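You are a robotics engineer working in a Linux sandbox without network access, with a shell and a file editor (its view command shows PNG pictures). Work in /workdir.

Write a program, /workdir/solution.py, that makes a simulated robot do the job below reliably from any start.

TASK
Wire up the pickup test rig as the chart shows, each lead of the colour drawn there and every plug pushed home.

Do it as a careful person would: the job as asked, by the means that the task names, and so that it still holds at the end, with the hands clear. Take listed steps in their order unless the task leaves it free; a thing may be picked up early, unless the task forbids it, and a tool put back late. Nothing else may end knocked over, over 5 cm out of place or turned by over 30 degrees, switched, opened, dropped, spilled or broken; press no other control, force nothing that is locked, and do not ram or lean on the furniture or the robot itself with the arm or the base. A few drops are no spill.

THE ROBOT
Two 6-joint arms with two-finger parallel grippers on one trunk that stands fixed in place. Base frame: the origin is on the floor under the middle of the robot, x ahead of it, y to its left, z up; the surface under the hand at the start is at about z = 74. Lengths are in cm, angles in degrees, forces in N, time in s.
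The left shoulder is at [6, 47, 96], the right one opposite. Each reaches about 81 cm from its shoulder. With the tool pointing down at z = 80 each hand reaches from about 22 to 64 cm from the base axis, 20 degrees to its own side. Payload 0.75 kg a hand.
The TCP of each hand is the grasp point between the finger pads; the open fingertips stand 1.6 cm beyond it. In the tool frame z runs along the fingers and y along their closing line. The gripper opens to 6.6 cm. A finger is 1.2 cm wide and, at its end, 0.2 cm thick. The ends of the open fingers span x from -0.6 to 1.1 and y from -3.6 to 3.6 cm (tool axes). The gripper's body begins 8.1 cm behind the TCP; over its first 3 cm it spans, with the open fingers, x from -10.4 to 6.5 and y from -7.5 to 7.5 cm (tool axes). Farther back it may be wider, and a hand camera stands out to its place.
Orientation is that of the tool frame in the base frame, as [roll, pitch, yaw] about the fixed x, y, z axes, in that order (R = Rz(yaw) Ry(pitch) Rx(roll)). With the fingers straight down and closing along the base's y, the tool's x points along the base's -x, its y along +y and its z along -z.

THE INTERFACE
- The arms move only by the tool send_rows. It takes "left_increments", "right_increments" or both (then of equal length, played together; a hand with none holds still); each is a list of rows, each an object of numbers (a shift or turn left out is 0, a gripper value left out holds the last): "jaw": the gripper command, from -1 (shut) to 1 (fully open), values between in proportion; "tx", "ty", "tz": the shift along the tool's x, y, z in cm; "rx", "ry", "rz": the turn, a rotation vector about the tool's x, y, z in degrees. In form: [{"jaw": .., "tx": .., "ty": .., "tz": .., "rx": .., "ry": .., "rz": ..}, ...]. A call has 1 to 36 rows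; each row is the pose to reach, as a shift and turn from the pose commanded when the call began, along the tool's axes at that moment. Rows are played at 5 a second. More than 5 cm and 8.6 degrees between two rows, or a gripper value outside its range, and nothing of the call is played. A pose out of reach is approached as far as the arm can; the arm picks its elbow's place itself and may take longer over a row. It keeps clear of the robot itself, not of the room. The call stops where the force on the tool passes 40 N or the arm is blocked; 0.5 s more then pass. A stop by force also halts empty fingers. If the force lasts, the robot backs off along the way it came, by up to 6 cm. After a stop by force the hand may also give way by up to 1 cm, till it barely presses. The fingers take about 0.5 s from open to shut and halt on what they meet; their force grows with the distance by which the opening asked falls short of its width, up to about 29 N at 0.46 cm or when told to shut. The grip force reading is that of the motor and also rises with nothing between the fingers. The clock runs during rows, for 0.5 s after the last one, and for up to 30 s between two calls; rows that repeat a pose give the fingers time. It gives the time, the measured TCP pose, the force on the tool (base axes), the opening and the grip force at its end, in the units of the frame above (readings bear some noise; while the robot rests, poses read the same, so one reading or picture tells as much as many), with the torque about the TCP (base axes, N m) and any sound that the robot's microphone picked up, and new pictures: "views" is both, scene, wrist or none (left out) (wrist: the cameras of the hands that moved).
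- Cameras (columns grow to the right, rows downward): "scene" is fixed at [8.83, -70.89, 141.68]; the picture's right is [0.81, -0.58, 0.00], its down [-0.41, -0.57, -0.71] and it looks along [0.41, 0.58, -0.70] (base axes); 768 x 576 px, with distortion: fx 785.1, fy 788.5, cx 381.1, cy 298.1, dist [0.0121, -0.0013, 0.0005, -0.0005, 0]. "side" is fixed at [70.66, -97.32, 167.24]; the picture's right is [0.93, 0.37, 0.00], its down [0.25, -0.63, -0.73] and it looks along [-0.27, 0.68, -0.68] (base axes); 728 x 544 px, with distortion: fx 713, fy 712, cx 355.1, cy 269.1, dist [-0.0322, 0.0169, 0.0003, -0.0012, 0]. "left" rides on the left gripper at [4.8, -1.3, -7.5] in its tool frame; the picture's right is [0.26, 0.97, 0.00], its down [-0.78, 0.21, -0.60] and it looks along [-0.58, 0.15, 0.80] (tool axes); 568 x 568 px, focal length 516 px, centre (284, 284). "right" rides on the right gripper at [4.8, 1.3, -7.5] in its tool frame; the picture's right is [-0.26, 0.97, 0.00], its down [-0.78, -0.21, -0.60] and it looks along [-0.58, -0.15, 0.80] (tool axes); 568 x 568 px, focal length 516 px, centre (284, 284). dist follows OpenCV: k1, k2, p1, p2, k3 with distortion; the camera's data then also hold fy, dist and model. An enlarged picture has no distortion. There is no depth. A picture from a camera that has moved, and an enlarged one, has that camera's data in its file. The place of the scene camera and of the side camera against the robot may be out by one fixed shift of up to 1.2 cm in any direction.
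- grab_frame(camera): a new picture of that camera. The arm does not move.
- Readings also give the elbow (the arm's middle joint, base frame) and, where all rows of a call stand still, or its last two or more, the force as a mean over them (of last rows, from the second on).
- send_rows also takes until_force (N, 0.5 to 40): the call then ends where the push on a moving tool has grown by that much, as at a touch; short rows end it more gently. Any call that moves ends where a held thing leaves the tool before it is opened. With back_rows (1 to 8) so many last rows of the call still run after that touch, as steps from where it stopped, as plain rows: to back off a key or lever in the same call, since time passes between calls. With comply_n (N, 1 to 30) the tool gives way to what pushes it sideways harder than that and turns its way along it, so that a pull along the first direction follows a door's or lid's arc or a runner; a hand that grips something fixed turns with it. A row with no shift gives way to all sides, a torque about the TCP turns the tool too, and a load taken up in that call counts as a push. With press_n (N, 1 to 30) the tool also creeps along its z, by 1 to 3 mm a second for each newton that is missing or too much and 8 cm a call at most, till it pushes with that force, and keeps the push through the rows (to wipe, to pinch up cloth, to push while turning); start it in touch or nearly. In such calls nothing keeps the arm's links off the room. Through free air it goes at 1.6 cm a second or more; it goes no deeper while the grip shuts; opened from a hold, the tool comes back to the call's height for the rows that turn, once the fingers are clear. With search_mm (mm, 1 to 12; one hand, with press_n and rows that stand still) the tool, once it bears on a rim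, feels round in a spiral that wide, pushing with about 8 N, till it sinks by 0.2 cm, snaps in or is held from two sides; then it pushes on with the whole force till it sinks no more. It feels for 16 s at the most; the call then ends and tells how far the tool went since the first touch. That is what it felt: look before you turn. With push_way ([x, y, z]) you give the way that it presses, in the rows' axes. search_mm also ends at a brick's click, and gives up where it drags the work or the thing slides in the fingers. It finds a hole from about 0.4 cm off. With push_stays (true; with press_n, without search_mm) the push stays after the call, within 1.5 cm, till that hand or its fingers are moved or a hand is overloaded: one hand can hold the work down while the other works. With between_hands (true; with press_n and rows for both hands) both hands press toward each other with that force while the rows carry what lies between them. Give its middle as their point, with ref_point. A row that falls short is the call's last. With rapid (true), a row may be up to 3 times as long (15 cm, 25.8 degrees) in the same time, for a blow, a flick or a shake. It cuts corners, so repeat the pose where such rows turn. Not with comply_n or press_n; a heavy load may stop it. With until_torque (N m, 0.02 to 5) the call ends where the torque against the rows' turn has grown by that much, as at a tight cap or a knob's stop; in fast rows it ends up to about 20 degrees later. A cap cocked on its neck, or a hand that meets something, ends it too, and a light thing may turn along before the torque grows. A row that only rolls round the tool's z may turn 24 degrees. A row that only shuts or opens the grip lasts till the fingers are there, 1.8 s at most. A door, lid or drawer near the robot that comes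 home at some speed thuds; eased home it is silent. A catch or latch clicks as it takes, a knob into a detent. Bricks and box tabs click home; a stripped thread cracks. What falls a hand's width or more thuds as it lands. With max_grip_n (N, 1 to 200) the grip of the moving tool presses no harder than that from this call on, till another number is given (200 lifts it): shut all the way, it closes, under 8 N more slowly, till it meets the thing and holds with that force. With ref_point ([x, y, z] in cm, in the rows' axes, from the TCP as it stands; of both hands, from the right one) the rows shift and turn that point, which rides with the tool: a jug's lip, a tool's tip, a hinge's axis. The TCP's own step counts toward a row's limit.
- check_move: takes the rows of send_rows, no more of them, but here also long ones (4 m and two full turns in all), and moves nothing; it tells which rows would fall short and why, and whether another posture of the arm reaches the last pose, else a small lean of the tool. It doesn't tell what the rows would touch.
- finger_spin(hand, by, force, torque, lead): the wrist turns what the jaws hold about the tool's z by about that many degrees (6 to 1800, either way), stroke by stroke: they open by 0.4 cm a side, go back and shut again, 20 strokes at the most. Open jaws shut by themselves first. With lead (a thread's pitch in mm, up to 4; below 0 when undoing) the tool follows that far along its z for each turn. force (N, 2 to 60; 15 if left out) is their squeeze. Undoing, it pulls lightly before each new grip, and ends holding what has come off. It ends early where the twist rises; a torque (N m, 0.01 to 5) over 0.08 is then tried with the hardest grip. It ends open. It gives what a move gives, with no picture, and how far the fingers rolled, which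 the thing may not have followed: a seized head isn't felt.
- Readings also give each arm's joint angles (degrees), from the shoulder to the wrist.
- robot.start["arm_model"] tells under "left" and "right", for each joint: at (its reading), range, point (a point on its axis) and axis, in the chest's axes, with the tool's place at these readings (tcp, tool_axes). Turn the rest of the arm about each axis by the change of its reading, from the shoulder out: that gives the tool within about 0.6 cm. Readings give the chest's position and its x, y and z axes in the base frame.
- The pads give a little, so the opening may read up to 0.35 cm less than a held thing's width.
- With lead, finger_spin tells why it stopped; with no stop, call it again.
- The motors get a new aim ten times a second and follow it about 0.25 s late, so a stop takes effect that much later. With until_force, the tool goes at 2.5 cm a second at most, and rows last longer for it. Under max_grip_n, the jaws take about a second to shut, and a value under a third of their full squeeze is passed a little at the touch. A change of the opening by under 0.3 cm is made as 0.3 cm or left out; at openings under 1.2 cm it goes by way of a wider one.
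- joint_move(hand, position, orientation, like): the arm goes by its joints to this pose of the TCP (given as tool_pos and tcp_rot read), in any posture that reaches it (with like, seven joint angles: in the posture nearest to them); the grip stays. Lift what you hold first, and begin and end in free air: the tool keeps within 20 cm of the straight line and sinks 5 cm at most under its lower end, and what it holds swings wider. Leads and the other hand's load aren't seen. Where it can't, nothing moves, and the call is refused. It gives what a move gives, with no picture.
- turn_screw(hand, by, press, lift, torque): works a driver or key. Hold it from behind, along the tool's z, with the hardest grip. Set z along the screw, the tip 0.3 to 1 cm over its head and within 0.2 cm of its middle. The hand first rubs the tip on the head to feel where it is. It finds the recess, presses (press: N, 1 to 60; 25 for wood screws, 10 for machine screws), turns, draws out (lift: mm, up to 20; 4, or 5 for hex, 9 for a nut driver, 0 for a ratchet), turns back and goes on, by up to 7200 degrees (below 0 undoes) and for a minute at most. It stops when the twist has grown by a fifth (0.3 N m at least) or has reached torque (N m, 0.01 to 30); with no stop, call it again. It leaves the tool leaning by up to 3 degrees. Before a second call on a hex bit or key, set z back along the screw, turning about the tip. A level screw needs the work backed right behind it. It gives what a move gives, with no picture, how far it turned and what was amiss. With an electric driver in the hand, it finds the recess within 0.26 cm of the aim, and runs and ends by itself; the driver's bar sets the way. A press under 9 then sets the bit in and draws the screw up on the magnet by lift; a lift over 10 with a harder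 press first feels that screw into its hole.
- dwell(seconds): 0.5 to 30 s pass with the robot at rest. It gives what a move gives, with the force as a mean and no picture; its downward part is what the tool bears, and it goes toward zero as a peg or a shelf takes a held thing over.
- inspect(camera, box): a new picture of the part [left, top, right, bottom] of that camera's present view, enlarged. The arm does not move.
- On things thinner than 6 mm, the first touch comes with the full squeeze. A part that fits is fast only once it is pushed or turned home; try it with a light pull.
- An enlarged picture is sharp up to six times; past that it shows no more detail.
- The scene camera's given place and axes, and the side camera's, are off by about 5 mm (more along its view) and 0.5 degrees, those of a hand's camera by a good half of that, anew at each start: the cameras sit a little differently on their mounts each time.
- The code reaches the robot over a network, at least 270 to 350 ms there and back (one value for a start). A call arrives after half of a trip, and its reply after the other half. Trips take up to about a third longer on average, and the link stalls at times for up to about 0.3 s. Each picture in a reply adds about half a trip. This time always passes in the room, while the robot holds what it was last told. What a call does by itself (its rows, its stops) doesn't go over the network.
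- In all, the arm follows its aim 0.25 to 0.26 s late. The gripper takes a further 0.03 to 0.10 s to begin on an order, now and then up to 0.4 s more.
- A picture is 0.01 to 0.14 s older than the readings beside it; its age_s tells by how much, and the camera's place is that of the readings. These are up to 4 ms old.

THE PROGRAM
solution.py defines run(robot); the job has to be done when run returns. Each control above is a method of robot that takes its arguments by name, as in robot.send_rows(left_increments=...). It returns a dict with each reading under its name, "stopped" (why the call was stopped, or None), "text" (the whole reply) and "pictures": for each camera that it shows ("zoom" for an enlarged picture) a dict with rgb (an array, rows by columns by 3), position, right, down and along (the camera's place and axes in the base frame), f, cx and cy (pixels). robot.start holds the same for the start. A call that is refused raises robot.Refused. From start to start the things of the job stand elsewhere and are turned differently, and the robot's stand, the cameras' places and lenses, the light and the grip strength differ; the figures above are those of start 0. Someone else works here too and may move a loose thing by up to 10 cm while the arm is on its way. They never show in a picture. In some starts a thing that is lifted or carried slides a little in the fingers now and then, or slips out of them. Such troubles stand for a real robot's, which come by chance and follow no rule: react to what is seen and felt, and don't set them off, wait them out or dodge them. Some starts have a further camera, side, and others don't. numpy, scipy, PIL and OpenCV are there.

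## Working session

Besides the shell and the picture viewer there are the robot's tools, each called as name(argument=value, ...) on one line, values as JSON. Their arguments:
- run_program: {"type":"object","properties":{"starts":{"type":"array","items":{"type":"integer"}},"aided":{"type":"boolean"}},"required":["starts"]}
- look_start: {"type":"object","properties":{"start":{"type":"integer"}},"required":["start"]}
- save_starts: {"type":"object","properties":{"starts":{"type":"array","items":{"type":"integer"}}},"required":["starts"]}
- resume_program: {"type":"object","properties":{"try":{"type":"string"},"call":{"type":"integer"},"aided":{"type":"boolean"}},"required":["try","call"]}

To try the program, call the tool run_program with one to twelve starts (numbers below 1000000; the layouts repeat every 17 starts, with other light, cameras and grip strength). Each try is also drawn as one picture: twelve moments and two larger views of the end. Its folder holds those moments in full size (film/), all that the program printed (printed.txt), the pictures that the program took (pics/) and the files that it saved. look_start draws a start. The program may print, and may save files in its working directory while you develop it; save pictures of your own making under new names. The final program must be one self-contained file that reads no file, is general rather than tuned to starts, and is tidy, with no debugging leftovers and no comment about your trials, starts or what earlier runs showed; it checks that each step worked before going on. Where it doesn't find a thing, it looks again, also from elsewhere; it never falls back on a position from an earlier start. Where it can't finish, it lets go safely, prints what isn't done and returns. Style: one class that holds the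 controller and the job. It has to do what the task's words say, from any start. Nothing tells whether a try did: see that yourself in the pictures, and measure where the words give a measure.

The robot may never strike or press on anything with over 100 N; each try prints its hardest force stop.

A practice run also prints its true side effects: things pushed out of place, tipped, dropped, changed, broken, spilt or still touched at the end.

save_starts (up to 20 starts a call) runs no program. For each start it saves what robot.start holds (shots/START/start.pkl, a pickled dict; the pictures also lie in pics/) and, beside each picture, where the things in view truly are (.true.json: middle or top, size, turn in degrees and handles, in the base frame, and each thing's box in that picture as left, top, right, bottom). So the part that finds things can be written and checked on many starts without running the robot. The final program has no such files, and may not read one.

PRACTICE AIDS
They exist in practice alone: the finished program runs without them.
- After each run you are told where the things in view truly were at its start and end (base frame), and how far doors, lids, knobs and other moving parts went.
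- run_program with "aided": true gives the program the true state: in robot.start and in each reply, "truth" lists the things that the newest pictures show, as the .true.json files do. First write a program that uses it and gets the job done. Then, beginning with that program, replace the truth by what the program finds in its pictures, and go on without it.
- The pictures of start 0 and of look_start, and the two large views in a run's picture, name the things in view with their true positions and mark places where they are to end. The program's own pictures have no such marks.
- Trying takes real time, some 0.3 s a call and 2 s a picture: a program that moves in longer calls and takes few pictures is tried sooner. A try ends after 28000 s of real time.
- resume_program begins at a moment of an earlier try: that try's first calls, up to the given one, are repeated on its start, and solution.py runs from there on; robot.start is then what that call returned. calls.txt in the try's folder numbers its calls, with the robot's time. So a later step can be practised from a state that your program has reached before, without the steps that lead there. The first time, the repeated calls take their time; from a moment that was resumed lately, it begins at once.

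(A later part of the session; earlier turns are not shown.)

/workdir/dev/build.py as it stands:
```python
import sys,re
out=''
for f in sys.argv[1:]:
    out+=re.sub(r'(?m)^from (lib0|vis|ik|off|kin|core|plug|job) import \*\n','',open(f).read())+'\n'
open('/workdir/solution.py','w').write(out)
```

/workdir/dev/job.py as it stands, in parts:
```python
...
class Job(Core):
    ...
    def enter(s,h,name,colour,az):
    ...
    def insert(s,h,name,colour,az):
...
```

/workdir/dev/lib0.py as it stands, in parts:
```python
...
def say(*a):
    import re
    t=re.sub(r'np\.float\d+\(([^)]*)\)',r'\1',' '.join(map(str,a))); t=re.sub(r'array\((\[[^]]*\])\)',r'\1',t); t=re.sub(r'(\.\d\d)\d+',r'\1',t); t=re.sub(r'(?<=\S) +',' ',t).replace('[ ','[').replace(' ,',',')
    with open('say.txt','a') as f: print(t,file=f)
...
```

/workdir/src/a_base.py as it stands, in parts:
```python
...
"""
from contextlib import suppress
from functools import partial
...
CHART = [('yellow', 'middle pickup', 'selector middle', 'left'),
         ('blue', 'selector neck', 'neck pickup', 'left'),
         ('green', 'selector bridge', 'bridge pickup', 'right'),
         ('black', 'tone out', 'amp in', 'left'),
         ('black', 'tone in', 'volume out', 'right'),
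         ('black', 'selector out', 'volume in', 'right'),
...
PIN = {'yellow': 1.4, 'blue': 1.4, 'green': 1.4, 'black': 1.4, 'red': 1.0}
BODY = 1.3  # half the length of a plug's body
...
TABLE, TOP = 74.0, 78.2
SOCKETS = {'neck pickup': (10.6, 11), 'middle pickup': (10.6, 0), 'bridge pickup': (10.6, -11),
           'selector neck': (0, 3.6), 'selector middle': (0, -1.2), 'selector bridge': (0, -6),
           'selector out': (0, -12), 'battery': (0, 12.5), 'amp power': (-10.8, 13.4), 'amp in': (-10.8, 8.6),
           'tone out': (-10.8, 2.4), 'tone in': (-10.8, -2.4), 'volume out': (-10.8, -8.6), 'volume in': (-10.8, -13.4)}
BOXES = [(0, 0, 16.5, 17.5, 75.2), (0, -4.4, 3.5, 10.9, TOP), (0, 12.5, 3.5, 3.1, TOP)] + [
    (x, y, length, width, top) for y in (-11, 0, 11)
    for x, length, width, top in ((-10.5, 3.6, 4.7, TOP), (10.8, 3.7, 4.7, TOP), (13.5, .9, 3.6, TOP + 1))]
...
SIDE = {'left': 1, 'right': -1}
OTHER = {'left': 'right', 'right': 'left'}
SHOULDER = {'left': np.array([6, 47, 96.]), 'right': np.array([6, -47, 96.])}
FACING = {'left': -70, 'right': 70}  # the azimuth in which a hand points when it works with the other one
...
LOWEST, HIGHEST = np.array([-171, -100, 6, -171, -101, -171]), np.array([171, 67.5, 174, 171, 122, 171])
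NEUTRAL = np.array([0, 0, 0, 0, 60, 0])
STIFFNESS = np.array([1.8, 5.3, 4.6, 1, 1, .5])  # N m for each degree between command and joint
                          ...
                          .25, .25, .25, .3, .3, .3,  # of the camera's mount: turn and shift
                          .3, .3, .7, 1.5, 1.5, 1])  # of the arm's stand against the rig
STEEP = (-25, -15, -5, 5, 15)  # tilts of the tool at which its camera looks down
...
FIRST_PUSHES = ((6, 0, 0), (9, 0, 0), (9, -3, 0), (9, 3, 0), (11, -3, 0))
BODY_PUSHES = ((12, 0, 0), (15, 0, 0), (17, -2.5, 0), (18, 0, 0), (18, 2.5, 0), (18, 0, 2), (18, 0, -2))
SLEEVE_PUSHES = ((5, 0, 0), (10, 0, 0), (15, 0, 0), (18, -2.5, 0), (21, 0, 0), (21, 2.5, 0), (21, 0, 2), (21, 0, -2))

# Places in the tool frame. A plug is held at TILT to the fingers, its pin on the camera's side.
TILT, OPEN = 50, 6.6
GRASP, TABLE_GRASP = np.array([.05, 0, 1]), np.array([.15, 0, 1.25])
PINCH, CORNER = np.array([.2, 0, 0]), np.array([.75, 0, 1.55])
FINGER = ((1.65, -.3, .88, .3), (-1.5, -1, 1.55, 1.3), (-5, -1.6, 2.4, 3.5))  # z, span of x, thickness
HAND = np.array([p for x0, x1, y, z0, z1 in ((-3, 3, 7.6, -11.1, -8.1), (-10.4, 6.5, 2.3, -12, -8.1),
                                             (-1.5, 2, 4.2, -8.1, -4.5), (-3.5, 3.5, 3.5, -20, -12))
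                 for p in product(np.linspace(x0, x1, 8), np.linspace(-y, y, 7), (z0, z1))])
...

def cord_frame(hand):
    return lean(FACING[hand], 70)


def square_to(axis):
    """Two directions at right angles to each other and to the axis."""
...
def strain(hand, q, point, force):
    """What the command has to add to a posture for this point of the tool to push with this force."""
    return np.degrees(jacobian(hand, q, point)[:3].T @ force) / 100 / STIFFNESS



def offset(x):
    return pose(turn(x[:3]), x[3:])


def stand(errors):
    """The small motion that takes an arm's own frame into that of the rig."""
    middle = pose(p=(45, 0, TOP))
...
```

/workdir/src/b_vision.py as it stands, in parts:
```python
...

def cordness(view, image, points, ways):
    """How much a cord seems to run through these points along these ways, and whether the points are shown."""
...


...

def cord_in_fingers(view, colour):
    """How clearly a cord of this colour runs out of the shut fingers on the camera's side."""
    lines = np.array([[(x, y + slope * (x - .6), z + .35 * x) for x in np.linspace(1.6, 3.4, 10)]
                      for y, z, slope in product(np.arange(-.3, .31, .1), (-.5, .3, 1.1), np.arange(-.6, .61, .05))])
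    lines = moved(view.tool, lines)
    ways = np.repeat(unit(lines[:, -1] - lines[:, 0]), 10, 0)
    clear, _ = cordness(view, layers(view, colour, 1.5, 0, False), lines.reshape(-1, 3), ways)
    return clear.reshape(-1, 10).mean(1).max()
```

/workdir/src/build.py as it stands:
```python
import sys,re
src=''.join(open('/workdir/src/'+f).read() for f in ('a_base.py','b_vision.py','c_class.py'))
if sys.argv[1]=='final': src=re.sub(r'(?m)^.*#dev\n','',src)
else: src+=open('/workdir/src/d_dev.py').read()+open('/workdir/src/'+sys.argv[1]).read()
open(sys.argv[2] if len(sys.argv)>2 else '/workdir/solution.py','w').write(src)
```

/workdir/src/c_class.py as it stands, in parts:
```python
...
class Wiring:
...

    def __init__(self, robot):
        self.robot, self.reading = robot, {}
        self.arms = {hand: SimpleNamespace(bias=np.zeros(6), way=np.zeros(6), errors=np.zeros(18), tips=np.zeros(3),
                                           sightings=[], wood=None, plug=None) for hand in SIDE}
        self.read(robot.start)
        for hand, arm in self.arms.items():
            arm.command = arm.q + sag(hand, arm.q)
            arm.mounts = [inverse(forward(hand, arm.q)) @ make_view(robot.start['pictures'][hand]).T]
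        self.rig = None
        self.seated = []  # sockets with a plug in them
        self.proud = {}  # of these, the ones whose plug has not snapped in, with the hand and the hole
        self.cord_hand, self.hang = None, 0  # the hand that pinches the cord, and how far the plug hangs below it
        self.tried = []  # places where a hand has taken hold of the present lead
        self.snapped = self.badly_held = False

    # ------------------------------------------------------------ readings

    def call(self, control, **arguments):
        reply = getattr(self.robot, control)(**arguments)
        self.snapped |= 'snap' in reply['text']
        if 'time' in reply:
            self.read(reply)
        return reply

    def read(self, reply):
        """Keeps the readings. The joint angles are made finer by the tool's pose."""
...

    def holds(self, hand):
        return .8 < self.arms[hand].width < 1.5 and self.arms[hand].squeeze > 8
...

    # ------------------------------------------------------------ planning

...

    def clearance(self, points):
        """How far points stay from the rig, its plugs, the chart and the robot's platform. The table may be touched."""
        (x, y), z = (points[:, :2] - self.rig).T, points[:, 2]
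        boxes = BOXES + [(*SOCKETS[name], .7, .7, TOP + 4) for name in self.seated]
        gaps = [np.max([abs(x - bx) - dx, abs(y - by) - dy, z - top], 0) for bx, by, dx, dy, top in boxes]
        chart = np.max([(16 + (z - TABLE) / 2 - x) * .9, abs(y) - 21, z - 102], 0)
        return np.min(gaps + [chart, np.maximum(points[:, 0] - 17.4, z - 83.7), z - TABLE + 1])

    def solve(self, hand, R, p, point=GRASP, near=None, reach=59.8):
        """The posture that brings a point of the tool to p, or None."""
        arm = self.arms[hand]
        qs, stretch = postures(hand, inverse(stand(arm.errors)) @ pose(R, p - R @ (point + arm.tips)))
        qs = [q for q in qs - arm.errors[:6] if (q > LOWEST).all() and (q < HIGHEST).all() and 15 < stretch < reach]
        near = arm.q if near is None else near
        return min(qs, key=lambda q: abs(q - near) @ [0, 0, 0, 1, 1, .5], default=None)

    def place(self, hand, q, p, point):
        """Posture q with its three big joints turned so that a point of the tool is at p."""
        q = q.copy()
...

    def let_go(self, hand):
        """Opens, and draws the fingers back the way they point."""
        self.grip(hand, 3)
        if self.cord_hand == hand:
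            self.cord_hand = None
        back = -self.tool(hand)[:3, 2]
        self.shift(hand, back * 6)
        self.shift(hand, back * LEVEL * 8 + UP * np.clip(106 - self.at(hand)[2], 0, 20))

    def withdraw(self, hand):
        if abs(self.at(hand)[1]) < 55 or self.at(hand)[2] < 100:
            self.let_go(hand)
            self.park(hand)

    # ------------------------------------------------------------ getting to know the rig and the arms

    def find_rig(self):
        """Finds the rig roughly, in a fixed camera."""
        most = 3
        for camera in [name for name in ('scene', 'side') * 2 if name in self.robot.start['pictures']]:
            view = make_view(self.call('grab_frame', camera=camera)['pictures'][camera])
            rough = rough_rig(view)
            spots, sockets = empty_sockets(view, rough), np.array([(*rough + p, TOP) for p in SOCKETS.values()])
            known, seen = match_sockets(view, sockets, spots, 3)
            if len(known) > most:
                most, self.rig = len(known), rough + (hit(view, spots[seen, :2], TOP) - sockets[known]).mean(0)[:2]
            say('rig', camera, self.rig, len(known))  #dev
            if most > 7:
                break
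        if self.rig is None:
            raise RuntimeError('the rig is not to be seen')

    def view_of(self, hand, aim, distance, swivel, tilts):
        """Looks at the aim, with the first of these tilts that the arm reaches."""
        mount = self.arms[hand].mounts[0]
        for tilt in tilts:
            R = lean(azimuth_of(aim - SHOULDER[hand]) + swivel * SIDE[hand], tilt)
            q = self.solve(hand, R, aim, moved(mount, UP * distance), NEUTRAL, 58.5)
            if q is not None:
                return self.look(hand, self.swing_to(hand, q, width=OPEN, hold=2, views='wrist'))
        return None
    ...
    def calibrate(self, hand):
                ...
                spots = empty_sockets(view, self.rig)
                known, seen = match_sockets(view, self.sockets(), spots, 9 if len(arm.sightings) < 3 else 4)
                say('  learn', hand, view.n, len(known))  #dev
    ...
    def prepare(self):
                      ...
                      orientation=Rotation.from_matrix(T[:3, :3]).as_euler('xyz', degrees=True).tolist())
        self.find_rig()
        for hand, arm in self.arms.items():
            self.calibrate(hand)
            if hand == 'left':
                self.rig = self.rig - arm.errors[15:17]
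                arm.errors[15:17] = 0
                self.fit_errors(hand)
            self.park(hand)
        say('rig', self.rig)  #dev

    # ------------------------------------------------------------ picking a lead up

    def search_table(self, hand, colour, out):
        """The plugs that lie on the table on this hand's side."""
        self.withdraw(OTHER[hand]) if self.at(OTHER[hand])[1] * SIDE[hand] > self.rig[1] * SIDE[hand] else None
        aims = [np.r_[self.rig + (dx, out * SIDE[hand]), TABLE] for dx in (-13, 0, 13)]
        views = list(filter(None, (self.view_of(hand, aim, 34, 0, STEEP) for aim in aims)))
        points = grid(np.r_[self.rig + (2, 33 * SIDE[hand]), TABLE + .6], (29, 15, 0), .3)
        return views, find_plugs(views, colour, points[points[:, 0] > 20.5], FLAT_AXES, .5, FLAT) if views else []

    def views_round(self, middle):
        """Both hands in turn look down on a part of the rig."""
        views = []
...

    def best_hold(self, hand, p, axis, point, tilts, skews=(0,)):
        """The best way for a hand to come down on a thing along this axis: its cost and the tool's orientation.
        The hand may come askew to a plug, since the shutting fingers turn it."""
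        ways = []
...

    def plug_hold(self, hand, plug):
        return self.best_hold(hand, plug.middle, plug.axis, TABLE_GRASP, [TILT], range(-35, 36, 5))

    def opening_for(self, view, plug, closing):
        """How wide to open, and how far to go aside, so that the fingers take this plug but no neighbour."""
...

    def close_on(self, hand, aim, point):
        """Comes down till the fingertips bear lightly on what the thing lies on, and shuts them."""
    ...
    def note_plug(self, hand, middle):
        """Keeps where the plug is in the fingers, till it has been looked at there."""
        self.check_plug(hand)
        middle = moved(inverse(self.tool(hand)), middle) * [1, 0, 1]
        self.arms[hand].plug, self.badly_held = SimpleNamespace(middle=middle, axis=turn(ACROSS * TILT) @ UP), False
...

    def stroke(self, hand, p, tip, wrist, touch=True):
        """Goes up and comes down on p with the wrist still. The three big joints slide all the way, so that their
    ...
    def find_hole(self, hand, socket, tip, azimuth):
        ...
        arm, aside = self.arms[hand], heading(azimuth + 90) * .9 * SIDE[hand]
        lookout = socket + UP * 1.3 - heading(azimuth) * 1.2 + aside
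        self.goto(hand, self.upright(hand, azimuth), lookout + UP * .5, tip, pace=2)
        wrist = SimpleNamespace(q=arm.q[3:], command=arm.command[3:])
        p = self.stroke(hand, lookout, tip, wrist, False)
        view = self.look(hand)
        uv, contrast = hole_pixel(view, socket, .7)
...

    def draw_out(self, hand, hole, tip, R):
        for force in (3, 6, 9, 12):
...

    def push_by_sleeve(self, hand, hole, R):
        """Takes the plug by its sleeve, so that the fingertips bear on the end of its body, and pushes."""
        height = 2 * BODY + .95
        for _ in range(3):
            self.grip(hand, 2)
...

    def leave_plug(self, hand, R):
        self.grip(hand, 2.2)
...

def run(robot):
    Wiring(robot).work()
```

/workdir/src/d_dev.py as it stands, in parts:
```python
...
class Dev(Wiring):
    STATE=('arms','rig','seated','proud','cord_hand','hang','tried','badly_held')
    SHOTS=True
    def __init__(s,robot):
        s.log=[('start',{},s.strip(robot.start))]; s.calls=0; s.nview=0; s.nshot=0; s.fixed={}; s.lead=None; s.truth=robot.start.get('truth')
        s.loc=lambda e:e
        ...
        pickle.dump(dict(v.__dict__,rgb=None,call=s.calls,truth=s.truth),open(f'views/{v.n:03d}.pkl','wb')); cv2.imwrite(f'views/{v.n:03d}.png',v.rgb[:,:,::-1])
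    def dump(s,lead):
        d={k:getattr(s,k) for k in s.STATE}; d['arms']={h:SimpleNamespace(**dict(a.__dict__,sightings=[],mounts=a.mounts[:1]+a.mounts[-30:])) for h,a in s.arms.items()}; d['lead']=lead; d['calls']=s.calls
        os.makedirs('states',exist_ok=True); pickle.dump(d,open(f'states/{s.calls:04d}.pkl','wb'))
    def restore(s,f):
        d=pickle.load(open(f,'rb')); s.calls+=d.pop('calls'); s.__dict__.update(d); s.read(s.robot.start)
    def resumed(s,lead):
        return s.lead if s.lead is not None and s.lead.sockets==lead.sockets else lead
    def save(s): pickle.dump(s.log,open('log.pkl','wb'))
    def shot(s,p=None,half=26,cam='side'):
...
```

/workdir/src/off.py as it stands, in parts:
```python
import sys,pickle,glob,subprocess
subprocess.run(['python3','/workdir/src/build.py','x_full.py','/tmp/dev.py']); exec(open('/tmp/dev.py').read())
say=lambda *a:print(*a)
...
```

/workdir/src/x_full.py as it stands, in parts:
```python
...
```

View /workdir/view/a.png

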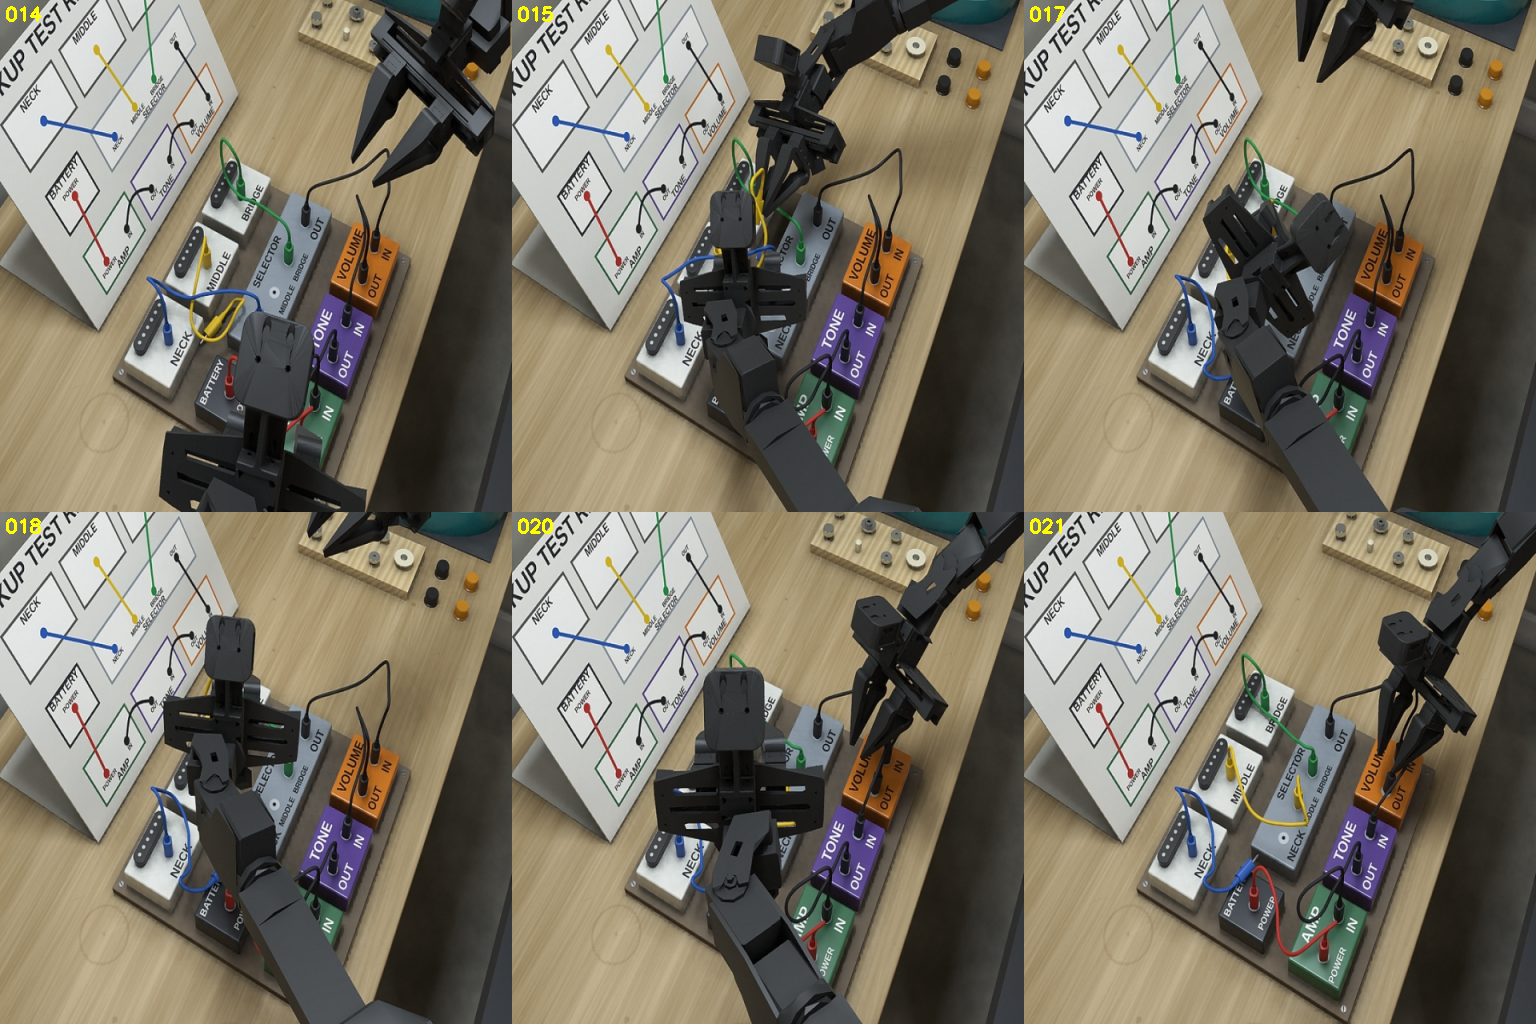

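```bash
cd /workdir/src && mkdir -p old && cp a_base.py b_vision.py c_class.py d_dev.py old/ && python3 - <<'E'
import re
a=open('a_base.py').read()
a=a.replace("""                          .3, .3, .7, 1.5, 1.5, 1])  # of the arm's stand against the rig""","""                          .3, .3, .7, 3, 3, 1])  # of the arm's stand against the rig""")
a=a.replace("""PINCH, CORNER = np.array([.2, 0, 0]), np.array([.75, 0, 1.55])""","""PINCH, CORNER = np.array([.2, 0, .4]), np.array([.75, 0, 1.55])""")
a=a.replace("""(21, 0, 2), (21, 0, -2))
""","""(21, 0, 2), (21, 0, -2))
PULLS = (3, 6, 9, 12, 15, 18, 20, 22, 24, 26)
""")
a=a.replace('''def cord_frame(hand):
    return lean(FACING[hand], 70)


''','''def upright(axis, azimuth):
    """The tool's orientation toward the azimuth that has this axis of the tool frame point straight down."""
    across = unit(np.cross(UP, axis))
    return lean(azimuth, 90) @ np.array([axis, across, np.cross(axis, across)])


def slant_of(axis):
    return np.degrees(np.arccos(-axis[2]))


''')
a=a.replace('''/ 100 / STIFFNESS



def offset''','''/ 100 / STIFFNESS


def platform_gap(hand, q):
    """How far the hand stays from the robot's own platform."""
    x, _, z = moved(forward(hand, q), HAND).T
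    return np.maximum(x - 17.2, z - 83.5).min()


def offset''')
open('a_base.py','w').write(a)
b=open('b_vision.py').read()
i=b.index('def cordness(')
b=b[:i]+'''def cord_in_fingers(view, colour):
    """How clearly a cord or a plug's sleeve of this colour runs out of the shut fingers on the camera's side."""
    image = layers(view, colour, 1.5, 0, False)
    lines = moved(view.tool, [[(x, y + slope * (x - .6), z + .35 * x) for x in np.linspace(1.6, 3.4, 10)] for y, z, slope
                              in product(np.arange(-.3, .31, .1), (-.5, .3, 1.1), np.arange(-.6, .61, .05))])
    side = unit(np.cross(lines[:, -1:] - lines[:, :1], lines - view.T[:3, 3]))
    middle = sample(image, project(view, lines))
    step = np.max([np.min([length((sample(image, project(view, lines + side * half * way)) - middle)[..., :3])
                           for way in (-1, 1)], 0) for half in (.36, .55, .85)], 0)
    return (middle[..., 3] * step / (step + .3)).mean(1).max()

'''
open('b_vision.py','w').write(b)

c=open('c_class.py').read()
def sub(start,end,new):
    global c
    i=c.index(start); j=c.index(end,i) if end else len(c)
    c=c[:i]+new+c[j:]
sub("    def __init__(self, robot):","    def read(self, reply):",'''    def __init__(self, robot):
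        self.robot, self.reading = robot, {}
        # An arm's grasp is 'plug', 'cord' or None; its plug is the pose of the nearest plug in the tool frame.
        self.arms = {hand: SimpleNamespace(bias=np.zeros(6), way=np.zeros(6), errors=np.zeros(18), tips=np.zeros(3),
                                           sightings=[], wood=None, grasp=None, plug=None) for hand in SIDE}
        self.read(robot.start)
        for hand, arm in self.arms.items():
            arm.command = arm.q + sag(hand, arm.q)
            arm.mounts = [inverse(forward(hand, arm.q)) @ make_view(robot.start['pictures'][hand]).T]
        self.rig = self.lead = None
        self.holes = {}  # sockets with a plug in them, and where their holes were felt
        self.home = set()  # those whose plug has snapped in
        self.snapped = False

    # ------------------------------------------------------------ readings

    def call(self, control, **arguments):
        reply = getattr(self.robot, control)(**arguments)
        for sound in re.findall(r'\\b(?:snap|pop)\\b', reply['text']):
            self.snapped = sound == 'snap'
        if 'time' in reply:
            self.read(reply)
        return reply

''')
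sub("    def holds(self, hand):","    # ------------------------------------------------------------ planning",'''    def check(self, hand):
        """Makes sure that the hand has the plug or the cord that it took."""
        arm, grasp = self.arms[hand], self.arms[hand].grasp
        if grasp == 'plug' and .8 < arm.width < 1.5 and arm.squeeze > 8:
            return
        if grasp == 'cord' and arm.width < .8 and cord_in_fingers(self.look(hand), self.lead.colour) > .55:
            return
        arm.grasp = None
        raise RuntimeError(f'the {hand} hand does not have the {grasp}')

''')
sub("    def clearance(self, points):","    def place(self",'''    def clearance(self, points):
        """How far points stay from the rig, its plugs and the chart. The table may be touched."""
        (x, y), z = (points[:, :2] - self.rig).T, points[:, 2]
        boxes = BOXES + [(*SOCKETS[name], .7, .7, TOP + 4) for name in self.holes]
        gaps = [np.max([abs(x - bx) - dx, abs(y - by) - dy, z - top], 0) for bx, by, dx, dy, top in boxes]
        chart = np.max([(16 + (z - TABLE) / 2 - x) * .9, abs(y) - 21, z - 102], 0)
        return np.min(gaps + [chart, z - TABLE + 1])

    def solve(self, hand, R, p, point=GRASP, near=None, reach=59.8):
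        """The posture that brings a point of the tool to p, or None."""
        arm = self.arms[hand]
        qs, stretch = postures(hand, inverse(stand(arm.errors)) @ pose(R, p - R @ (point + arm.tips)))
        qs = [q for q in qs - arm.errors[:6]
              if 15 < stretch < reach and (q > LOWEST).all() and (q < HIGHEST).all() and platform_gap(hand, q) > .5]
        near = arm.q if near is None else near
        return min(qs, key=lambda q: abs(q - near) @ [0, 0, 0, 1, 1, .5], default=None)

''')
sub("    def let_go(self, hand):","    def view_of(",'''    def let_go(self, hand):
        """Opens, and draws the fingers back the way they point."""
        self.arms[hand].grasp = None
        self.grip(hand, 3)
        back = -self.tool(hand)[:3, 2]
        self.shift(hand, back * 6)
        self.shift(hand, back * LEVEL * 8 + UP * np.clip(106 - self.at(hand)[2], 0, 20))

    def withdraw(self, hand):
        if abs(self.at(hand)[1]) < 55 or self.at(hand)[2] < 100:
            self.let_go(hand)
            self.park(hand)

    def make_way(self, hand, p):
        """Takes the other hand away if it is near the place where this one is to work."""
        if (self.at(OTHER[hand]) - p)[1] * SIDE[hand] > -27:
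            self.withdraw(OTHER[hand])

    # ------------------------------------------------------------ getting to know the rig and the arms

    def rig_in(self, view):
        """The rig's middle as this view has it, or None."""
        rough = rough_rig(view)
        spots, sockets = empty_sockets(view, rough), np.array([(*rough + p, TOP) for p in SOCKETS.values()])
        known, seen = match_sockets(view, sockets, spots, 3)
        say('rig', rough, len(known))  #dev
        return rough + (hit(view, spots[seen, :2], TOP) - sockets[known]).mean(0)[:2] if len(known) > 4 else None

    def find_rig(self):
        """Finds the rig roughly: in the fixed cameras, or else in those of the hands."""
        cameras = [name for name in ('scene', 'side') if name in self.robot.start['pictures']]
        places = [self.rig_in(make_view(self.call('grab_frame', camera=name)['pictures'][name])) for name in cameras]
        for hand, x in product(SIDE, (42, 35)):
            if all(place is None for place in places):
                view = self.view_of(hand, np.array([x, 4 * SIDE[hand], TOP]), 42, 0, STEEP)
                places.append(view and self.rig_in(view))
                self.park(hand)
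        places = [place for place in places if place is not None]
        if not places:
            raise RuntimeError('the rig is not to be seen')
        self.rig = np.mean(places, 0)

''')
c=c.replace("9 if len(arm.sightings) < 3 else 4)","14 if not arm.sightings else 9 if len(arm.sightings) < 3 else 4)")
sub("        self.find_rig()\n        for hand, arm","    def views_round(",'''        self.find_rig()
        for hand in SIDE:
            self.calibrate(hand)
            self.park(hand)
        shift = np.mean([arm.errors[15:17] for arm in self.arms.values()], 0)
        self.rig -= shift
        for arm in self.arms.values():
            arm.errors[15:17] -= shift
        say('rig', self.rig, shift)  #dev

    # ------------------------------------------------------------ picking a lead up

    def search_table(self, hand, out):
        """The plugs of the lead's colour that lie on the table on this hand's side."""
        aims = [np.r_[self.rig + (dx, out * SIDE[hand]), TABLE] for dx in (-13, 0, 13)]
        self.make_way(hand, aims[1])
        views = list(filter(None, (self.view_of(hand, aim, 34, 0, STEEP) for aim in aims)))
        points = grid(np.r_[self.rig + (2, 33 * SIDE[hand]), TABLE + .6], (29, 15, 0), .3)
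        say('  table views', [v.n for v in views])  #dev
        return find_plugs(views, self.lead.colour, points[points[:, 0] > 19.5], FLAT_AXES, .5, FLAT) if views else []

''')
sub("    def views_round(","    def best_hold(",'''    def views_of_rig(self):
        """Both hands in turn look down on the rig."""
        views = []
        for hand in SIDE:
            self.withdraw(OTHER[hand])
            aims = [np.r_[self.rig + (dx, dy * SIDE[hand]), TOP] for dx, dy in ((-9, 10), (9, 10), (7, -3), (-7, -3))]
            views += filter(None, (self.view_of(hand, aim, 34, 0, STEEP) for aim in aims))
        self.withdraw(hand)
        say('  rig views', [v.n for v in views])  #dev
        return views

    def search_rig(self):
        """The loose plugs of the lead's colour on the rig or beside it, however they lie."""
        points = grid(np.r_[self.rig, TABLE + 5], (24, 22, 4.4), .4)
        for hole in self.holes.values():
            points = points[length((points - hole) * [1, 1, .3]) > 1.2]
        return find_plugs(self.views_of_rig(), self.lead.colour, points, ALL_AXES, .42)

''')
sub("    def plug_hold(","    def opening_for(",'''    def hold_for(self, hand, plug, grasp):
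        """How to take a lying plug, or the cord just behind it: the cost, the orientation, and which point of the
        tool goes to which place."""
        if grasp == 'plug':
            place, point, tilts, skews = plug.middle - plug.axis * .1, TABLE_GRASP, [TILT], range(-35, 36, 5)
        else:
            place = np.maximum(plug.middle - plug.axis * 4.3 - UP * .3, (0, -np.inf, TABLE + .25))
            depth = np.clip(min(self.clearance(place[None]), place[2] - TABLE), .25, 1)
            point, tilts, skews = np.array([.3, 0, 1.55 - depth]), (80, 65, 95, 110), (-20, 0, 20)
        cost, R = self.best_hold(hand, place, plug.axis, point, tilts, skews)
        return SimpleNamespace(cost=cost, R=R, place=place, point=point)

''')
c=c.replace("""tilts, skews=(0,)):
        \"\"\"The best way for a hand to come down on a thing along this axis: its cost and the tool's orientation.
        The hand may come askew to a plug, since the shutting fingers turn it.""","""tilts, skews):
        \"\"\"The best way for a hand to come down on a thing along this axis: its cost and the tool's orientation.
        The hand may come askew, since the shutting fingers turn the thing.""")
sub("    def close_on(self","    def stroke(self",'''    def shut(self, hand, grasp, plug):
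        """Takes a plug or its cord, and keeps where the plug is in the tool frame."""
        arm, tool = self.arms[hand], self.tool(hand)
        middle, axis = moved(inverse(tool), plug.middle), plug.axis @ tool[:3, :3]
        self.grip(hand, 0)
        if grasp == 'plug':
            axis, self.lead.askew = turn(ACROSS * TILT) @ UP, False
        arm.grasp, arm.plug = grasp, SimpleNamespace(middle=middle * [1, 0, 1], axis=unit(axis * [1, 0, 1]))

    def pick(self, hand, plug, grasp):
        """Looks at a lying plug from close by, comes down till the fingertips bear lightly, and lifts it."""
        width, aside = 3.4, 0
        for lift in (6, 2.5):
            hold = self.hold_for(hand, plug, grasp)
            if hold.R is None:
                raise RuntimeError('the plug lies out of reach')
            way = dict(via=[plug.middle + UP * 16], near=NEUTRAL, turned_at=.7) if lift == 6 else {}
            view = self.look(hand, self.goto(hand, hold.R, plug.middle + aside + UP * lift, TABLE_GRASP, **way,
                                             width=width, hold=2, views='wrist'))
            axes = [turn(UP * angle) @ plug.axis for angle in range(-45, 46, 15)]
            found = find_plugs([view], self.lead.colour, grid(plug.middle, (1.7, 1.7, 0), .2), axes, .4, FLAT)
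            say('  pick view', view.n, [(p.middle - plug.middle, round(p.score, 2)) for p in found])  #dev
            if not found:
                raise RuntimeError('the plug is no longer there')
            plug = max(found, key=lambda other: other.score - .2 * length(other.middle - plug.middle))
            if lift == 6:
                width, aside = self.opening_for(view, plug, unit(hold.R[:, 1] * LEVEL))
        aim = self.hold_for(hand, plug, grasp).place + aside
        if grasp == 'cord':
            self.goto(hand, hold.R, aim + UP * 2.5, hold.point)
        self.settle(hand, aim + UP, hold.point, .1)
        self.settle(hand, aim, hold.point, .15, 1)
        self.bear(hand, self.place(hand, self.arms[hand].q, aim - UP * .3, hold.point), hold.point, -3 * UP)
        self.shut(hand, grasp, plug)
        self.ease(hand)
        say('  closed', self.arms[hand].width, 'opening', width, 'at', self.at(hand, hold.point) - aim)  #dev
        self.shift(hand, UP * (TOP + 9 - aim[2]), pace=2.5)
        self.check(hand)

    def options(self, plugs):
        """The ways to pick the lead up, with their costs. Best is a plug in the hand that is to put it in."""
        lead = self.lead
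        for plug in plugs:
            crowd = sum(2 * max(0, 2.6 - length(plug.middle - other.middle)) for other in plugs if other is not plug)
            for hand, grasp, cost in ((lead.worker, 'plug', 0), (lead.helper, 'cord', 8), (lead.worker, 'cord', 10)):
                cost += 4 * sum(length(plug.middle - p) < 1.2 for p, how in lead.tried if how == grasp)
                yield cost + crowd + self.hold_for(hand, plug, grasp).cost - 15 * plug.score, hand, plug, grasp

    def fetch(self):
        """Looks for the lead, first where it is likeliest to be, and picks it up."""
        lead = self.lead
        searches = [partial(self.search_table, hand, out) for hand in (lead.side, OTHER[lead.side]) for out in (27, 38)]
        searches.insert(0 if lead.carried else 2, self.search_rig)
        for search in searches:
            plugs = search()
            say('  found', [(p.middle, p.axis, round(p.score, 2)) for p in plugs])  #dev
            cost, hand, plug, grasp = min(self.options(plugs), key=lambda option: option[0], default=[np.inf] * 4)
            if cost < np.inf:
                say('  option', round(cost, 1), plug.middle, grasp, hand)  #dev
                lead.tried.append((plug.middle, grasp))
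                self.make_way(hand, plug.middle + (0, 10 * SIDE[hand], 0))
                return self.pick(hand, plug, grasp)
        raise RuntimeError('no loose plug is within reach')

    # ------------------------------------------------------------ from hand to hand

    def hanging_plug(self, hand, guess, spread):
        """Looks from two sides for the plug that hangs within about spread of the guess."""
        azimuths = [-42 * SIDE[hand], -78 * SIDE[hand]]
        for again in range(3):
            views = []
            for azimuth in azimuths[::(-1) ** again]:
                R = lean(azimuth, TILT)
                p = self.within_reach(hand, R, guess - heading(azimuth) * (4 + 1.35 * spread + again))
                views.append(self.look(hand, self.goto(hand, R, p, width=OPEN, hold=3 + 6 * again, views='wrist')))
            points = grid(guess, np.add([spread + 1, spread + 1, spread], again), .3)
            axes = [-UP] + [axis for axis in ALL_AXES if 20 < slant_of(axis) < 60 + 20 * again]
            plugs = find_plugs(views, self.lead.colour, points[points[:, 2] > TOP + 3], axes, .45)
            say('  hanging', [v.n for v in views], [(p.middle - guess, p.axis, round(p.score, 2)) for p in plugs])  #dev
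            if plugs:
                return plugs[0]
        raise RuntimeError('no plug hangs there')

    def hoist(self, hand, top):
        """Lifts the lead till it hangs free, and takes the plug next to the fingers to this place."""
        p, plug = self.at(hand), self.arms[hand].plug
        via = [(*p[:2], max(p[2], 100)), (min(p[0], self.rig[0] + 6), p[1], max(p[2], top[2] - 4))]
        self.lead.carried = True
        self.goto(hand, upright(plug.axis, FACING[hand]), top, plug.middle, via)
        self.check(hand)

    def hand_cord(self):
        """The worker lifts the lead by one end, and the helper pinches the cord above the other plug. A plug that
        hangs aslant has a kink in its cord, and is pinched short of that."""
        worker, helper = self.lead.worker, self.lead.helper
        top = np.array([self.rig[0] - 7, 5 * SIDE[worker], 121 if self.arms[worker].grasp == 'plug' else 114])
        self.hoist(worker, top)
        plug = self.hanging_plug(helper, np.r_[(top + heading(FACING[worker]) * 4)[:2] + (2, 0), 100], 6)
        if slant_of(plug.axis) > 15:
            plug = self.hanging_plug(helper, plug.middle, 3)
        ahead = heading(FACING[helper])
        p = plug.middle - plug.axis * (5.5 - 1.5 * ramp(slant_of(plug.axis), 15, 30))
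        R = lean(FACING[helper], np.clip(160 - np.degrees(np.arccos(-plug.axis @ ahead)), 50, 95))
        R = R @ turn(UP * np.clip(azimuth_of(plug.axis @ R), -50, 50))
        self.goto(helper, R, p - ahead * 4, PINCH)
        self.goto(helper, R, p, PINCH, pace=2)
        self.settle(helper, p, PINCH, .3)
        self.shut(helper, 'cord', plug)
        self.goto(helper, upright(self.arms[helper].plug.axis, FACING[helper]), p - ahead * 7 + UP * 8, PINCH,
                  [p - ahead * 6], hold=2)
        self.check(helper)

    def take_from_helper(self):
        """The worker takes the plug that hangs below the helper's fingers, and the helper lets go."""
        worker, helper, arm = self.lead.worker, self.lead.helper, self.arms[self.lead.helper]
        done = [self.holes[name] for name in self.lead.sockets if name in self.holes]
        for _ in range(2):
            R = upright(arm.plug.axis, FACING[helper])
            p = done[0] + (-7, 0, 13) if done else np.array([self.rig[0] - 7, 0, 112])
            p = self.within_reach(helper, R, p, arm.plug.middle)
            if done:
                self.goto(helper, R, p, arm.plug.middle)
                self.check(helper)
            else:
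                self.make_way(helper, p + (0, 12 * SIDE[helper], 0))
                self.hoist(helper, p)
            plug = self.hanging_plug(worker, p, 3)
            if slant_of(plug.axis) < 18:
                break
            tool = self.tool(helper)
            arm.plug = SimpleNamespace(middle=moved(inverse(tool), plug.middle), axis=plug.axis @ tool[:3, :3])
        R, aim = grasp_frame(plug.axis, heading(FACING[worker] + 90)), plug.middle - plug.axis * .1
        self.goto(worker, R, aim - heading(FACING[worker]) * 3.5, width=3.6)
        self.goto(worker, R, aim, pace=1.5)
        self.settle(worker, aim, GRASP, .15)
        self.shut(worker, 'plug', plug)
        self.check(worker)
        self.let_go(helper)

    def let_down(self):
        """The worker lets go of its end of the lead, about where that will hang from the helper."""
        paths = {}
        for hand, z, rise in ((self.lead.helper, 113, 6), (self.lead.worker, 99, 1)):
            plug = self.arms[hand].plug
            p = np.array([self.rig[0] - 7, 6 * SIDE[hand], z])
            via = [self.at(hand, plug.middle) + (0, 5 * SIDE[hand], rise)]
            paths[hand] = self.path(hand, upright(plug.axis, FACING[hand]), p, plug.middle, via)
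        self.travel(paths, pace=2.5)
        self.let_go(self.lead.worker)

    # ------------------------------------------------------------ plugging in

    def approaches(self, hand, name):
        """The azimuths to come from, and how good each is: clear of plugs and the robot, with the wrist bent."""
        socket, scores = self.socket(name), {}
        others = np.reshape([self.socket(other) - socket for other in self.holes if other != name], (-1, 3))
        for azimuth in azimuth_of(socket - SHOULDER[hand]) + np.arange(-60, 61, 5):
            R = lean(azimuth, TILT)
            qs = [self.solve(hand, R, socket + UP * z, near=NEUTRAL, reach=59.6) for z in (BODY, 8)]
            if all(q is not None for q in qs):
                back, aside = -others @ heading(azimuth), abs(others @ heading(azimuth + 90))
                room = (aside - np.minimum(2.2 + back / 4, 4.4))[abs(back - 7) < 9].min(initial=2)
                free = min(self.clearance(moved(self.tool(hand, qs[0]), HAND)), 1) + min(platform_gap(hand, qs[0]), 2.5)
                bend = min(30, *(abs(q[4]) for q in qs))
                scores[azimuth] = 10 * room + 6 * free + bend / 3 - abs(azimuth + 55 * SIDE[hand]) / 20
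        return scores

    def approach(self, hand, name):
        scores = self.approaches(hand, name)
        if not scores:
            raise RuntimeError(f'the {hand} hand does not reach {name}')
        say('  approach', name, max(scores, key=scores.get), max(scores.values()))  #dev
        return max(scores, key=scores.get)

    def find_tip(self, hand, socket, azimuth):
        """Lowers the plug toward the socket and sees how it sits in the fingers. Gives its tip in the tool frame."""
        arm, colour = self.arms[hand], self.lead.colour
        for _ in range(2):
            before, R = arm.plug, upright(arm.plug.axis, azimuth)
            tip = before.middle + before.axis * (BODY + PIN[colour])
            views = [self.look(hand, self.goto(hand, R, socket + UP * z, tip, pace=2.5, hold=2, views='wrist'))
                     for z in (4.8, 3.1, 1.6)]
            self.check(hand)
            plug = held_plug(views[::-1], colour, before)
            say('  in hand', views[-1].n, plug.middle, 'was', before.middle, 'tilt', tilt_of(plug.axis), tilt_of(before.axis), plug.score)  #dev
            if abs(tilt_of(plug.axis) - TILT) > 13:
                self.lead.askew = True
                raise RuntimeError('the plug has turned in the fingers')
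            arm.plug = SimpleNamespace(middle=plug.middle, axis=unit(plug.axis * [1, 0, 1]))
            if abs(tilt_of(plug.axis) - tilt_of(before.axis)) < 7:
                break
        return plug.middle + plug.axis * (BODY + PIN[colour])

''')
c=c.replace("""        lookout = socket + UP * 1.3 - heading(azimuth) * 1.2 + aside
        self.goto(hand, self.upright(hand, azimuth), lookout + UP * .5, tip, pace=2)
        wrist = SimpleNamespace(q=arm.q[3:], command=arm.command[3:])
        p = self.stroke(hand, lookout, tip, wrist, False)
""","""        lookout = socket + UP * 1.1 - heading(azimuth) * 1.2 + aside
        self.goto(hand, upright(arm.plug.axis, azimuth), lookout + UP * .7, tip, pace=2)
        wrist = SimpleNamespace(q=arm.q[3:], command=arm.command[3:])
        for _ in range(2):
            p = self.stroke(hand, lookout, tip, wrist, False)
            if length(p - lookout) < .4:
                break
""")
c=c.replace("""            self.check_plug(hand)
            if hole[2] - self.at""","""            self.check(hand)
            if hole[2] - self.at""")
sub("    def draw_out(self","    def push_by_sleeve(",'''    def draw_out(self, hand, point, R, height):
        """Pulls, harder and harder, till a point of the tool has risen to this height."""
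        start = self.at(hand, point)
        for force in PULLS:
            self.press(hand, start, point, R, UP * force)
            if self.at(hand, point)[2] > height:
                self.ease(hand)
                self.shift(hand, UP * 3)
                return self.check(hand)
        self.ease(hand)
        raise RuntimeError('the plug is stuck')

''')
c=c.replace("""        height = 2 * BODY + .95
        for _ in range(3):""","""        height, self.arms[hand].grasp = 2 * BODY + .95, None
        for _ in range(3):""")
sub("    def leave_plug(","def run(robot):",'''    def enter(self, hand, name, azimuth):
        """Gets the pin well into the socket's hole. Gives the plug's tip and the tool's orientation."""
        for _ in range(3):
            tip = self.find_tip(hand, self.socket(name), azimuth)
            hole = self.find_hole(hand, self.socket(name), tip, azimuth)
            if hole is None:
                say('  NO ENTRY')  #dev
                self.shift(hand, UP * 3)
                continue
            R, self.holes[name] = self.tool(hand)[:3, :3], hole
            if self.push(hand, hole, tip, R, FIRST_PUSHES, PIN[self.lead.colour] - .8):
                return tip, R
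            say('  SHALLOW')  #dev
            self.draw_out(hand, tip, R, hole[2] + .2)
            del self.holes[name]
        self.lead.askew = True
        raise RuntimeError(f'the plug does not go into {name}')

    def plug_in(self, name):
        """The worker puts its plug into this socket, while the helper keeps the rest of the lead out of the way."""
        hand, helper, socket = self.lead.worker, self.lead.helper, self.socket(name)
        azimuth, helped = self.approach(hand, name), self.arms[helper].grasp
        R = upright(self.arms[hand].plug.axis, azimuth)
        paths = {hand: self.path(hand, R, socket + UP * 7, via=[socket + UP * (24 if helped else 12)])}
        if helped:
            R = upright(self.arms[helper].plug.axis, FACING[helper])
            p = self.within_reach(helper, R, socket + heading(-105 * SIDE[hand]) * 9 + UP * 19, PINCH)
            paths[helper] = self.path(helper, R, p, PINCH, [p + UP * 10])
        self.travel(paths)
        if helped:
            self.check(helper)
        self.snapped = False
        tip, R = self.enter(hand, name, azimuth)
        if not self.snapped:
            with suppress(RuntimeError):
                self.push(hand, self.holes[name], tip, R, BODY_PUSHES)
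        self.ease(hand)
        R, back = lean(azimuth, TILT), -heading(azimuth)
        for _ in range(2):
            if not self.snapped:
                self.push_by_sleeve(hand, self.holes[name], R)
        if not self.snapped:
            raise RuntimeError(f'the plug does not snap into {name}')
        self.home.add(name)
        self.arms[hand].grasp = None
        self.grip(hand, 2.2)
        self.shift(hand, UP * 4 + back * 4, pace=2)
        self.goto(hand, R, socket + UP * 13 + back * 10)
        if not helped:
            self.shift(hand, UP * 15 + back * 2)

    def unplug(self, name):
        """The worker draws the plug out of this socket again, and keeps it."""
        hand, hole = self.lead.worker, self.holes[name]
        azimuth, middle = self.approach(hand, name), hole + UP * (BODY if name in self.home else BODY + .5)
        R, back, aim = lean(azimuth, TILT), -heading(azimuth), middle + UP * .15
        self.withdraw(hand)
        self.goto(hand, R, aim + (UP + back) * 4, via=[aim + UP * 26 + back * 10, aim + UP * 12 + back * 10],
                  near=NEUTRAL, turned_at=.6, width=3)
        self.goto(hand, R, aim, pace=1.5)
        self.settle(hand, aim, GRASP, .1)
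        self.home.discard(name)
        self.shut(hand, 'plug', SimpleNamespace(middle=middle, axis=-UP))
        self.lead.carried = True
        if self.arms[hand].width > .8:
            self.draw_out(hand, GRASP, R, aim[2] + PIN[self.lead.colour])
        del self.holes[name]
        self.check(hand)

    # ------------------------------------------------------------ the job

    def next_step(self):
        """Does what has to come next, by what the sockets and the hands hold. A lead whose second plug has got away
        is taken out again by its first one."""
        lead = self.lead
        grasp, helped = self.arms[lead.worker].grasp, self.arms[lead.helper].grasp
        taken = [name for name in lead.sockets if name in self.holes]
        proud = [name for name in taken if name not in self.home]
        say(' step', lead.colour, taken, proud, grasp, helped, 'call', self.calls, 't', self.reading['time']); self.dump()  #dev
        if proud or (taken and not grasp and not helped):
            self.unplug((proud or taken)[0])
        elif not grasp and helped:
            self.take_from_helper()
        elif not grasp:
            self.fetch()
        elif not taken and not helped:
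            self.hand_cord()
        elif grasp == 'plug' and not lead.askew:
            self.plug_in(next(name for name in lead.sockets if name not in taken))
        elif helped:
            self.let_down()
        else:
            self.withdraw(lead.worker)

    def regroup(self):
        """After a step went wrong: finds out what the hands still hold, and gets the empty ones out of the way."""
        for hand, arm in self.arms.items():
            with suppress(RuntimeError, self.robot.Refused):
                self.check(hand)
            if not arm.grasp:
                with suppress(RuntimeError, self.robot.Refused):
                    self.withdraw(hand)

    def put_down(self):
        """Lays down what the hands hold of the lead: beside the rig, unless one end of it is in a socket."""
        lead = self.lead
        loose = not any(name in self.holes for name in lead.sockets)
        with suppress(RuntimeError, self.robot.Refused):
            if loose and all(arm.grasp for arm in self.arms.values()):
                self.let_down()
        for hand, arm in self.arms.items():
            with suppress(RuntimeError, self.robot.Refused):
                if arm.grasp:
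                    p = self.at(hand)
                    low = np.r_[self.rig + (0, 28 * SIDE[hand]), TABLE + 3] if loose else np.r_[p[:2], TOP + 8]
                    R = lean(FACING[hand], 30)
                    self.goto(hand, R, self.within_reach(hand, R, low), via=[(*low[:2], p[2])], turned_at=.5)
            with suppress(RuntimeError, self.robot.Refused):
                self.withdraw(hand)

    def wire(self, colour, first, second, side):
        """Puts in one lead. The worker does the plugging; it is the hand on the lead's side if that reaches."""
        worker = side if self.approaches(side, first) and self.approaches(side, second) else OTHER[side]
        self.lead = SimpleNamespace(colour=colour, sockets=(first, second), side=side, worker=worker,
                                    helper=OTHER[worker], carried=False, askew=False, tried=[])
        self.resumed()  #dev
        say('==', self.lead, 't', self.reading['time'])  #dev
        troubles = []
        while not self.home >= {first, second}:
            try:
                self.next_step()
            except (RuntimeError, self.robot.Refused) as trouble:
                print(f'{colour} lead: {trouble}')
                say('FAIL', trouble, 'call', self.calls, [arm.width for arm in self.arms.values()]); self.shot()  #dev
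                troubles.append(str(trouble)[:40])
                self.regroup()
                if len(troubles) == 12:
                    return self.put_down()
                if troubles.count(troubles[-1]) % 3 == 0:
                    self.put_down()
        self.shot()  #dev

    def check_rig(self):
        """Looks for sockets that have lost their plug."""
        sightings = dict.fromkeys(self.holes, 0)
        for view in self.views_of_rig():
            spots = empty_sockets(view, self.rig)
            places = hit(view, spots[spots[:, 2] > 2.5, :2], TOP)
            for name in sightings:
                sightings[name] += (length(places - self.socket(name)) < .5).any()
        say('check', sum(sightings.values()), [name for name in sightings if sightings[name]])  #dev
        self.holes = {name: hole for name, hole in self.holes.items() if sightings[name] < 2}
        self.home &= set(self.holes)

    def work(self):
        try:
            self.prepare()
            for _ in range(2):
                for colour, first, second, side in CHART:
                    if not self.home >= {first, second}:
                        self.wire(colour, first, second, side)
                self.check_rig()
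                if self.home == set(SOCKETS):
                    break
        except (RuntimeError, self.robot.Refused) as trouble:
            print(f'stopped: {trouble}')
        for hand in SIDE:
            with suppress(RuntimeError, self.robot.Refused):
                self.withdraw(hand)
        for name in SOCKETS:
            if name not in self.home:
                print(f'not done: {name} has no plug pushed home')


''')
open('c_class.py','w').write(c)
a=open('a_base.py').read()
a=a.replace('from contextlib import suppress','import re\nfrom contextlib import suppress')
open('a_base.py','w').write(a)

d=open('d_dev.py').read()
d=d.replace("STATE=('arms','rig','seated','proud','cord_hand','hang','tried','badly_held')","STATE=('arms','rig','holes','home','lead')")
d=d.replace("def dump(s,lead):","def dump(s):").replace(" d['lead']=lead;","")
d=d.replace("s.__dict__.update(d); s.read(s.robot.start)","s.__dict__.update(d); s.read(s.robot.start); s.old=s.lead; s.prepare=lambda:None")
d=d.replace("""    def resumed(s,lead):
        return s.lead if s.lead is not None and s.lead.sockets==lead.sockets else lead
""","""    def resumed(s):
        if s.old is not None and s.old.sockets==s.lead.sockets: s.lead=s.old; s.old=None
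""").replace("s.lead=None; s.truth","s.old=None; s.truth")
open('d_dev.py','w').write(d)
open('x_full.py','w').write('''def run(robot):
    s=Dev(robot)
    try: s.work(); say('home',len(s.home),s.reading['time'])
    finally: s.save()
''')
E
python3 build.py x_full.py && python3 -m pyflakes /workdir/solution.py 2>&1 | head; python3 -c "
import ast;ast.parse(open('/workdir/solution.py').read())"; grep -n "cord_frame\|check_plug\|self.seated\|self.upright\|cord_hand\|badly" c_class.py
```

```text
python3.13: No module named pyflakes
```

```bash
cd /workdir/src && python3 - <<'E'
c=open('c_class.py').read()
def rep(a,b):
    global c
    assert c.count(a)==1,(c.count(a),a)
    c=c.replace(a,b)
rep("np.arccos(-plug.axis @ ahead)","np.arccos(plug.axis @ ahead)")
rep("""        p, plug = self.at(hand), self.arms[hand].plug
""","""        plug = self.arms[hand].plug
        p = self.at(hand, plug.middle)
""")
rep("""        top = np.array([self.rig[0] - 7, 5 * SIDE[worker], 121 if self.arms[worker].grasp == 'plug' else 114])
        self.hoist(worker, top)
        plug = self.hanging_plug(helper, np.r_[(top + heading(FACING[worker]) * 4)[:2] + (2, 0), 100], 6)
""","""        height = 121 if self.arms[worker].grasp == 'plug' else 114
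        self.hoist(worker, np.array([self.rig[0] - 7, 5 * SIDE[worker], height]))
        plug = self.hanging_plug(helper, np.array([self.rig[0] - 3, 3.5 * SIDE[worker], 100]), 6)
""")
rep("self.make_way(hand, plug.middle + (0, 10 * SIDE[hand], 0))","self.make_way(hand, plug.middle)")
rep("self.make_way(helper, p + (0, 12 * SIDE[helper], 0))","self.make_way(helper, p)")
rep("""            place = np.maximum(plug.middle - plug.axis * 4.3 - UP * .3, (0, -np.inf, TABLE + .25))
""","""            place = plug.middle - plug.axis * 4.3
            place[2] = max(place[2] - .3, TABLE + .25)
""")
open('c_class.py','w').write(c)
E
python3 build.py x_full.py
```

```text
(no output)
```

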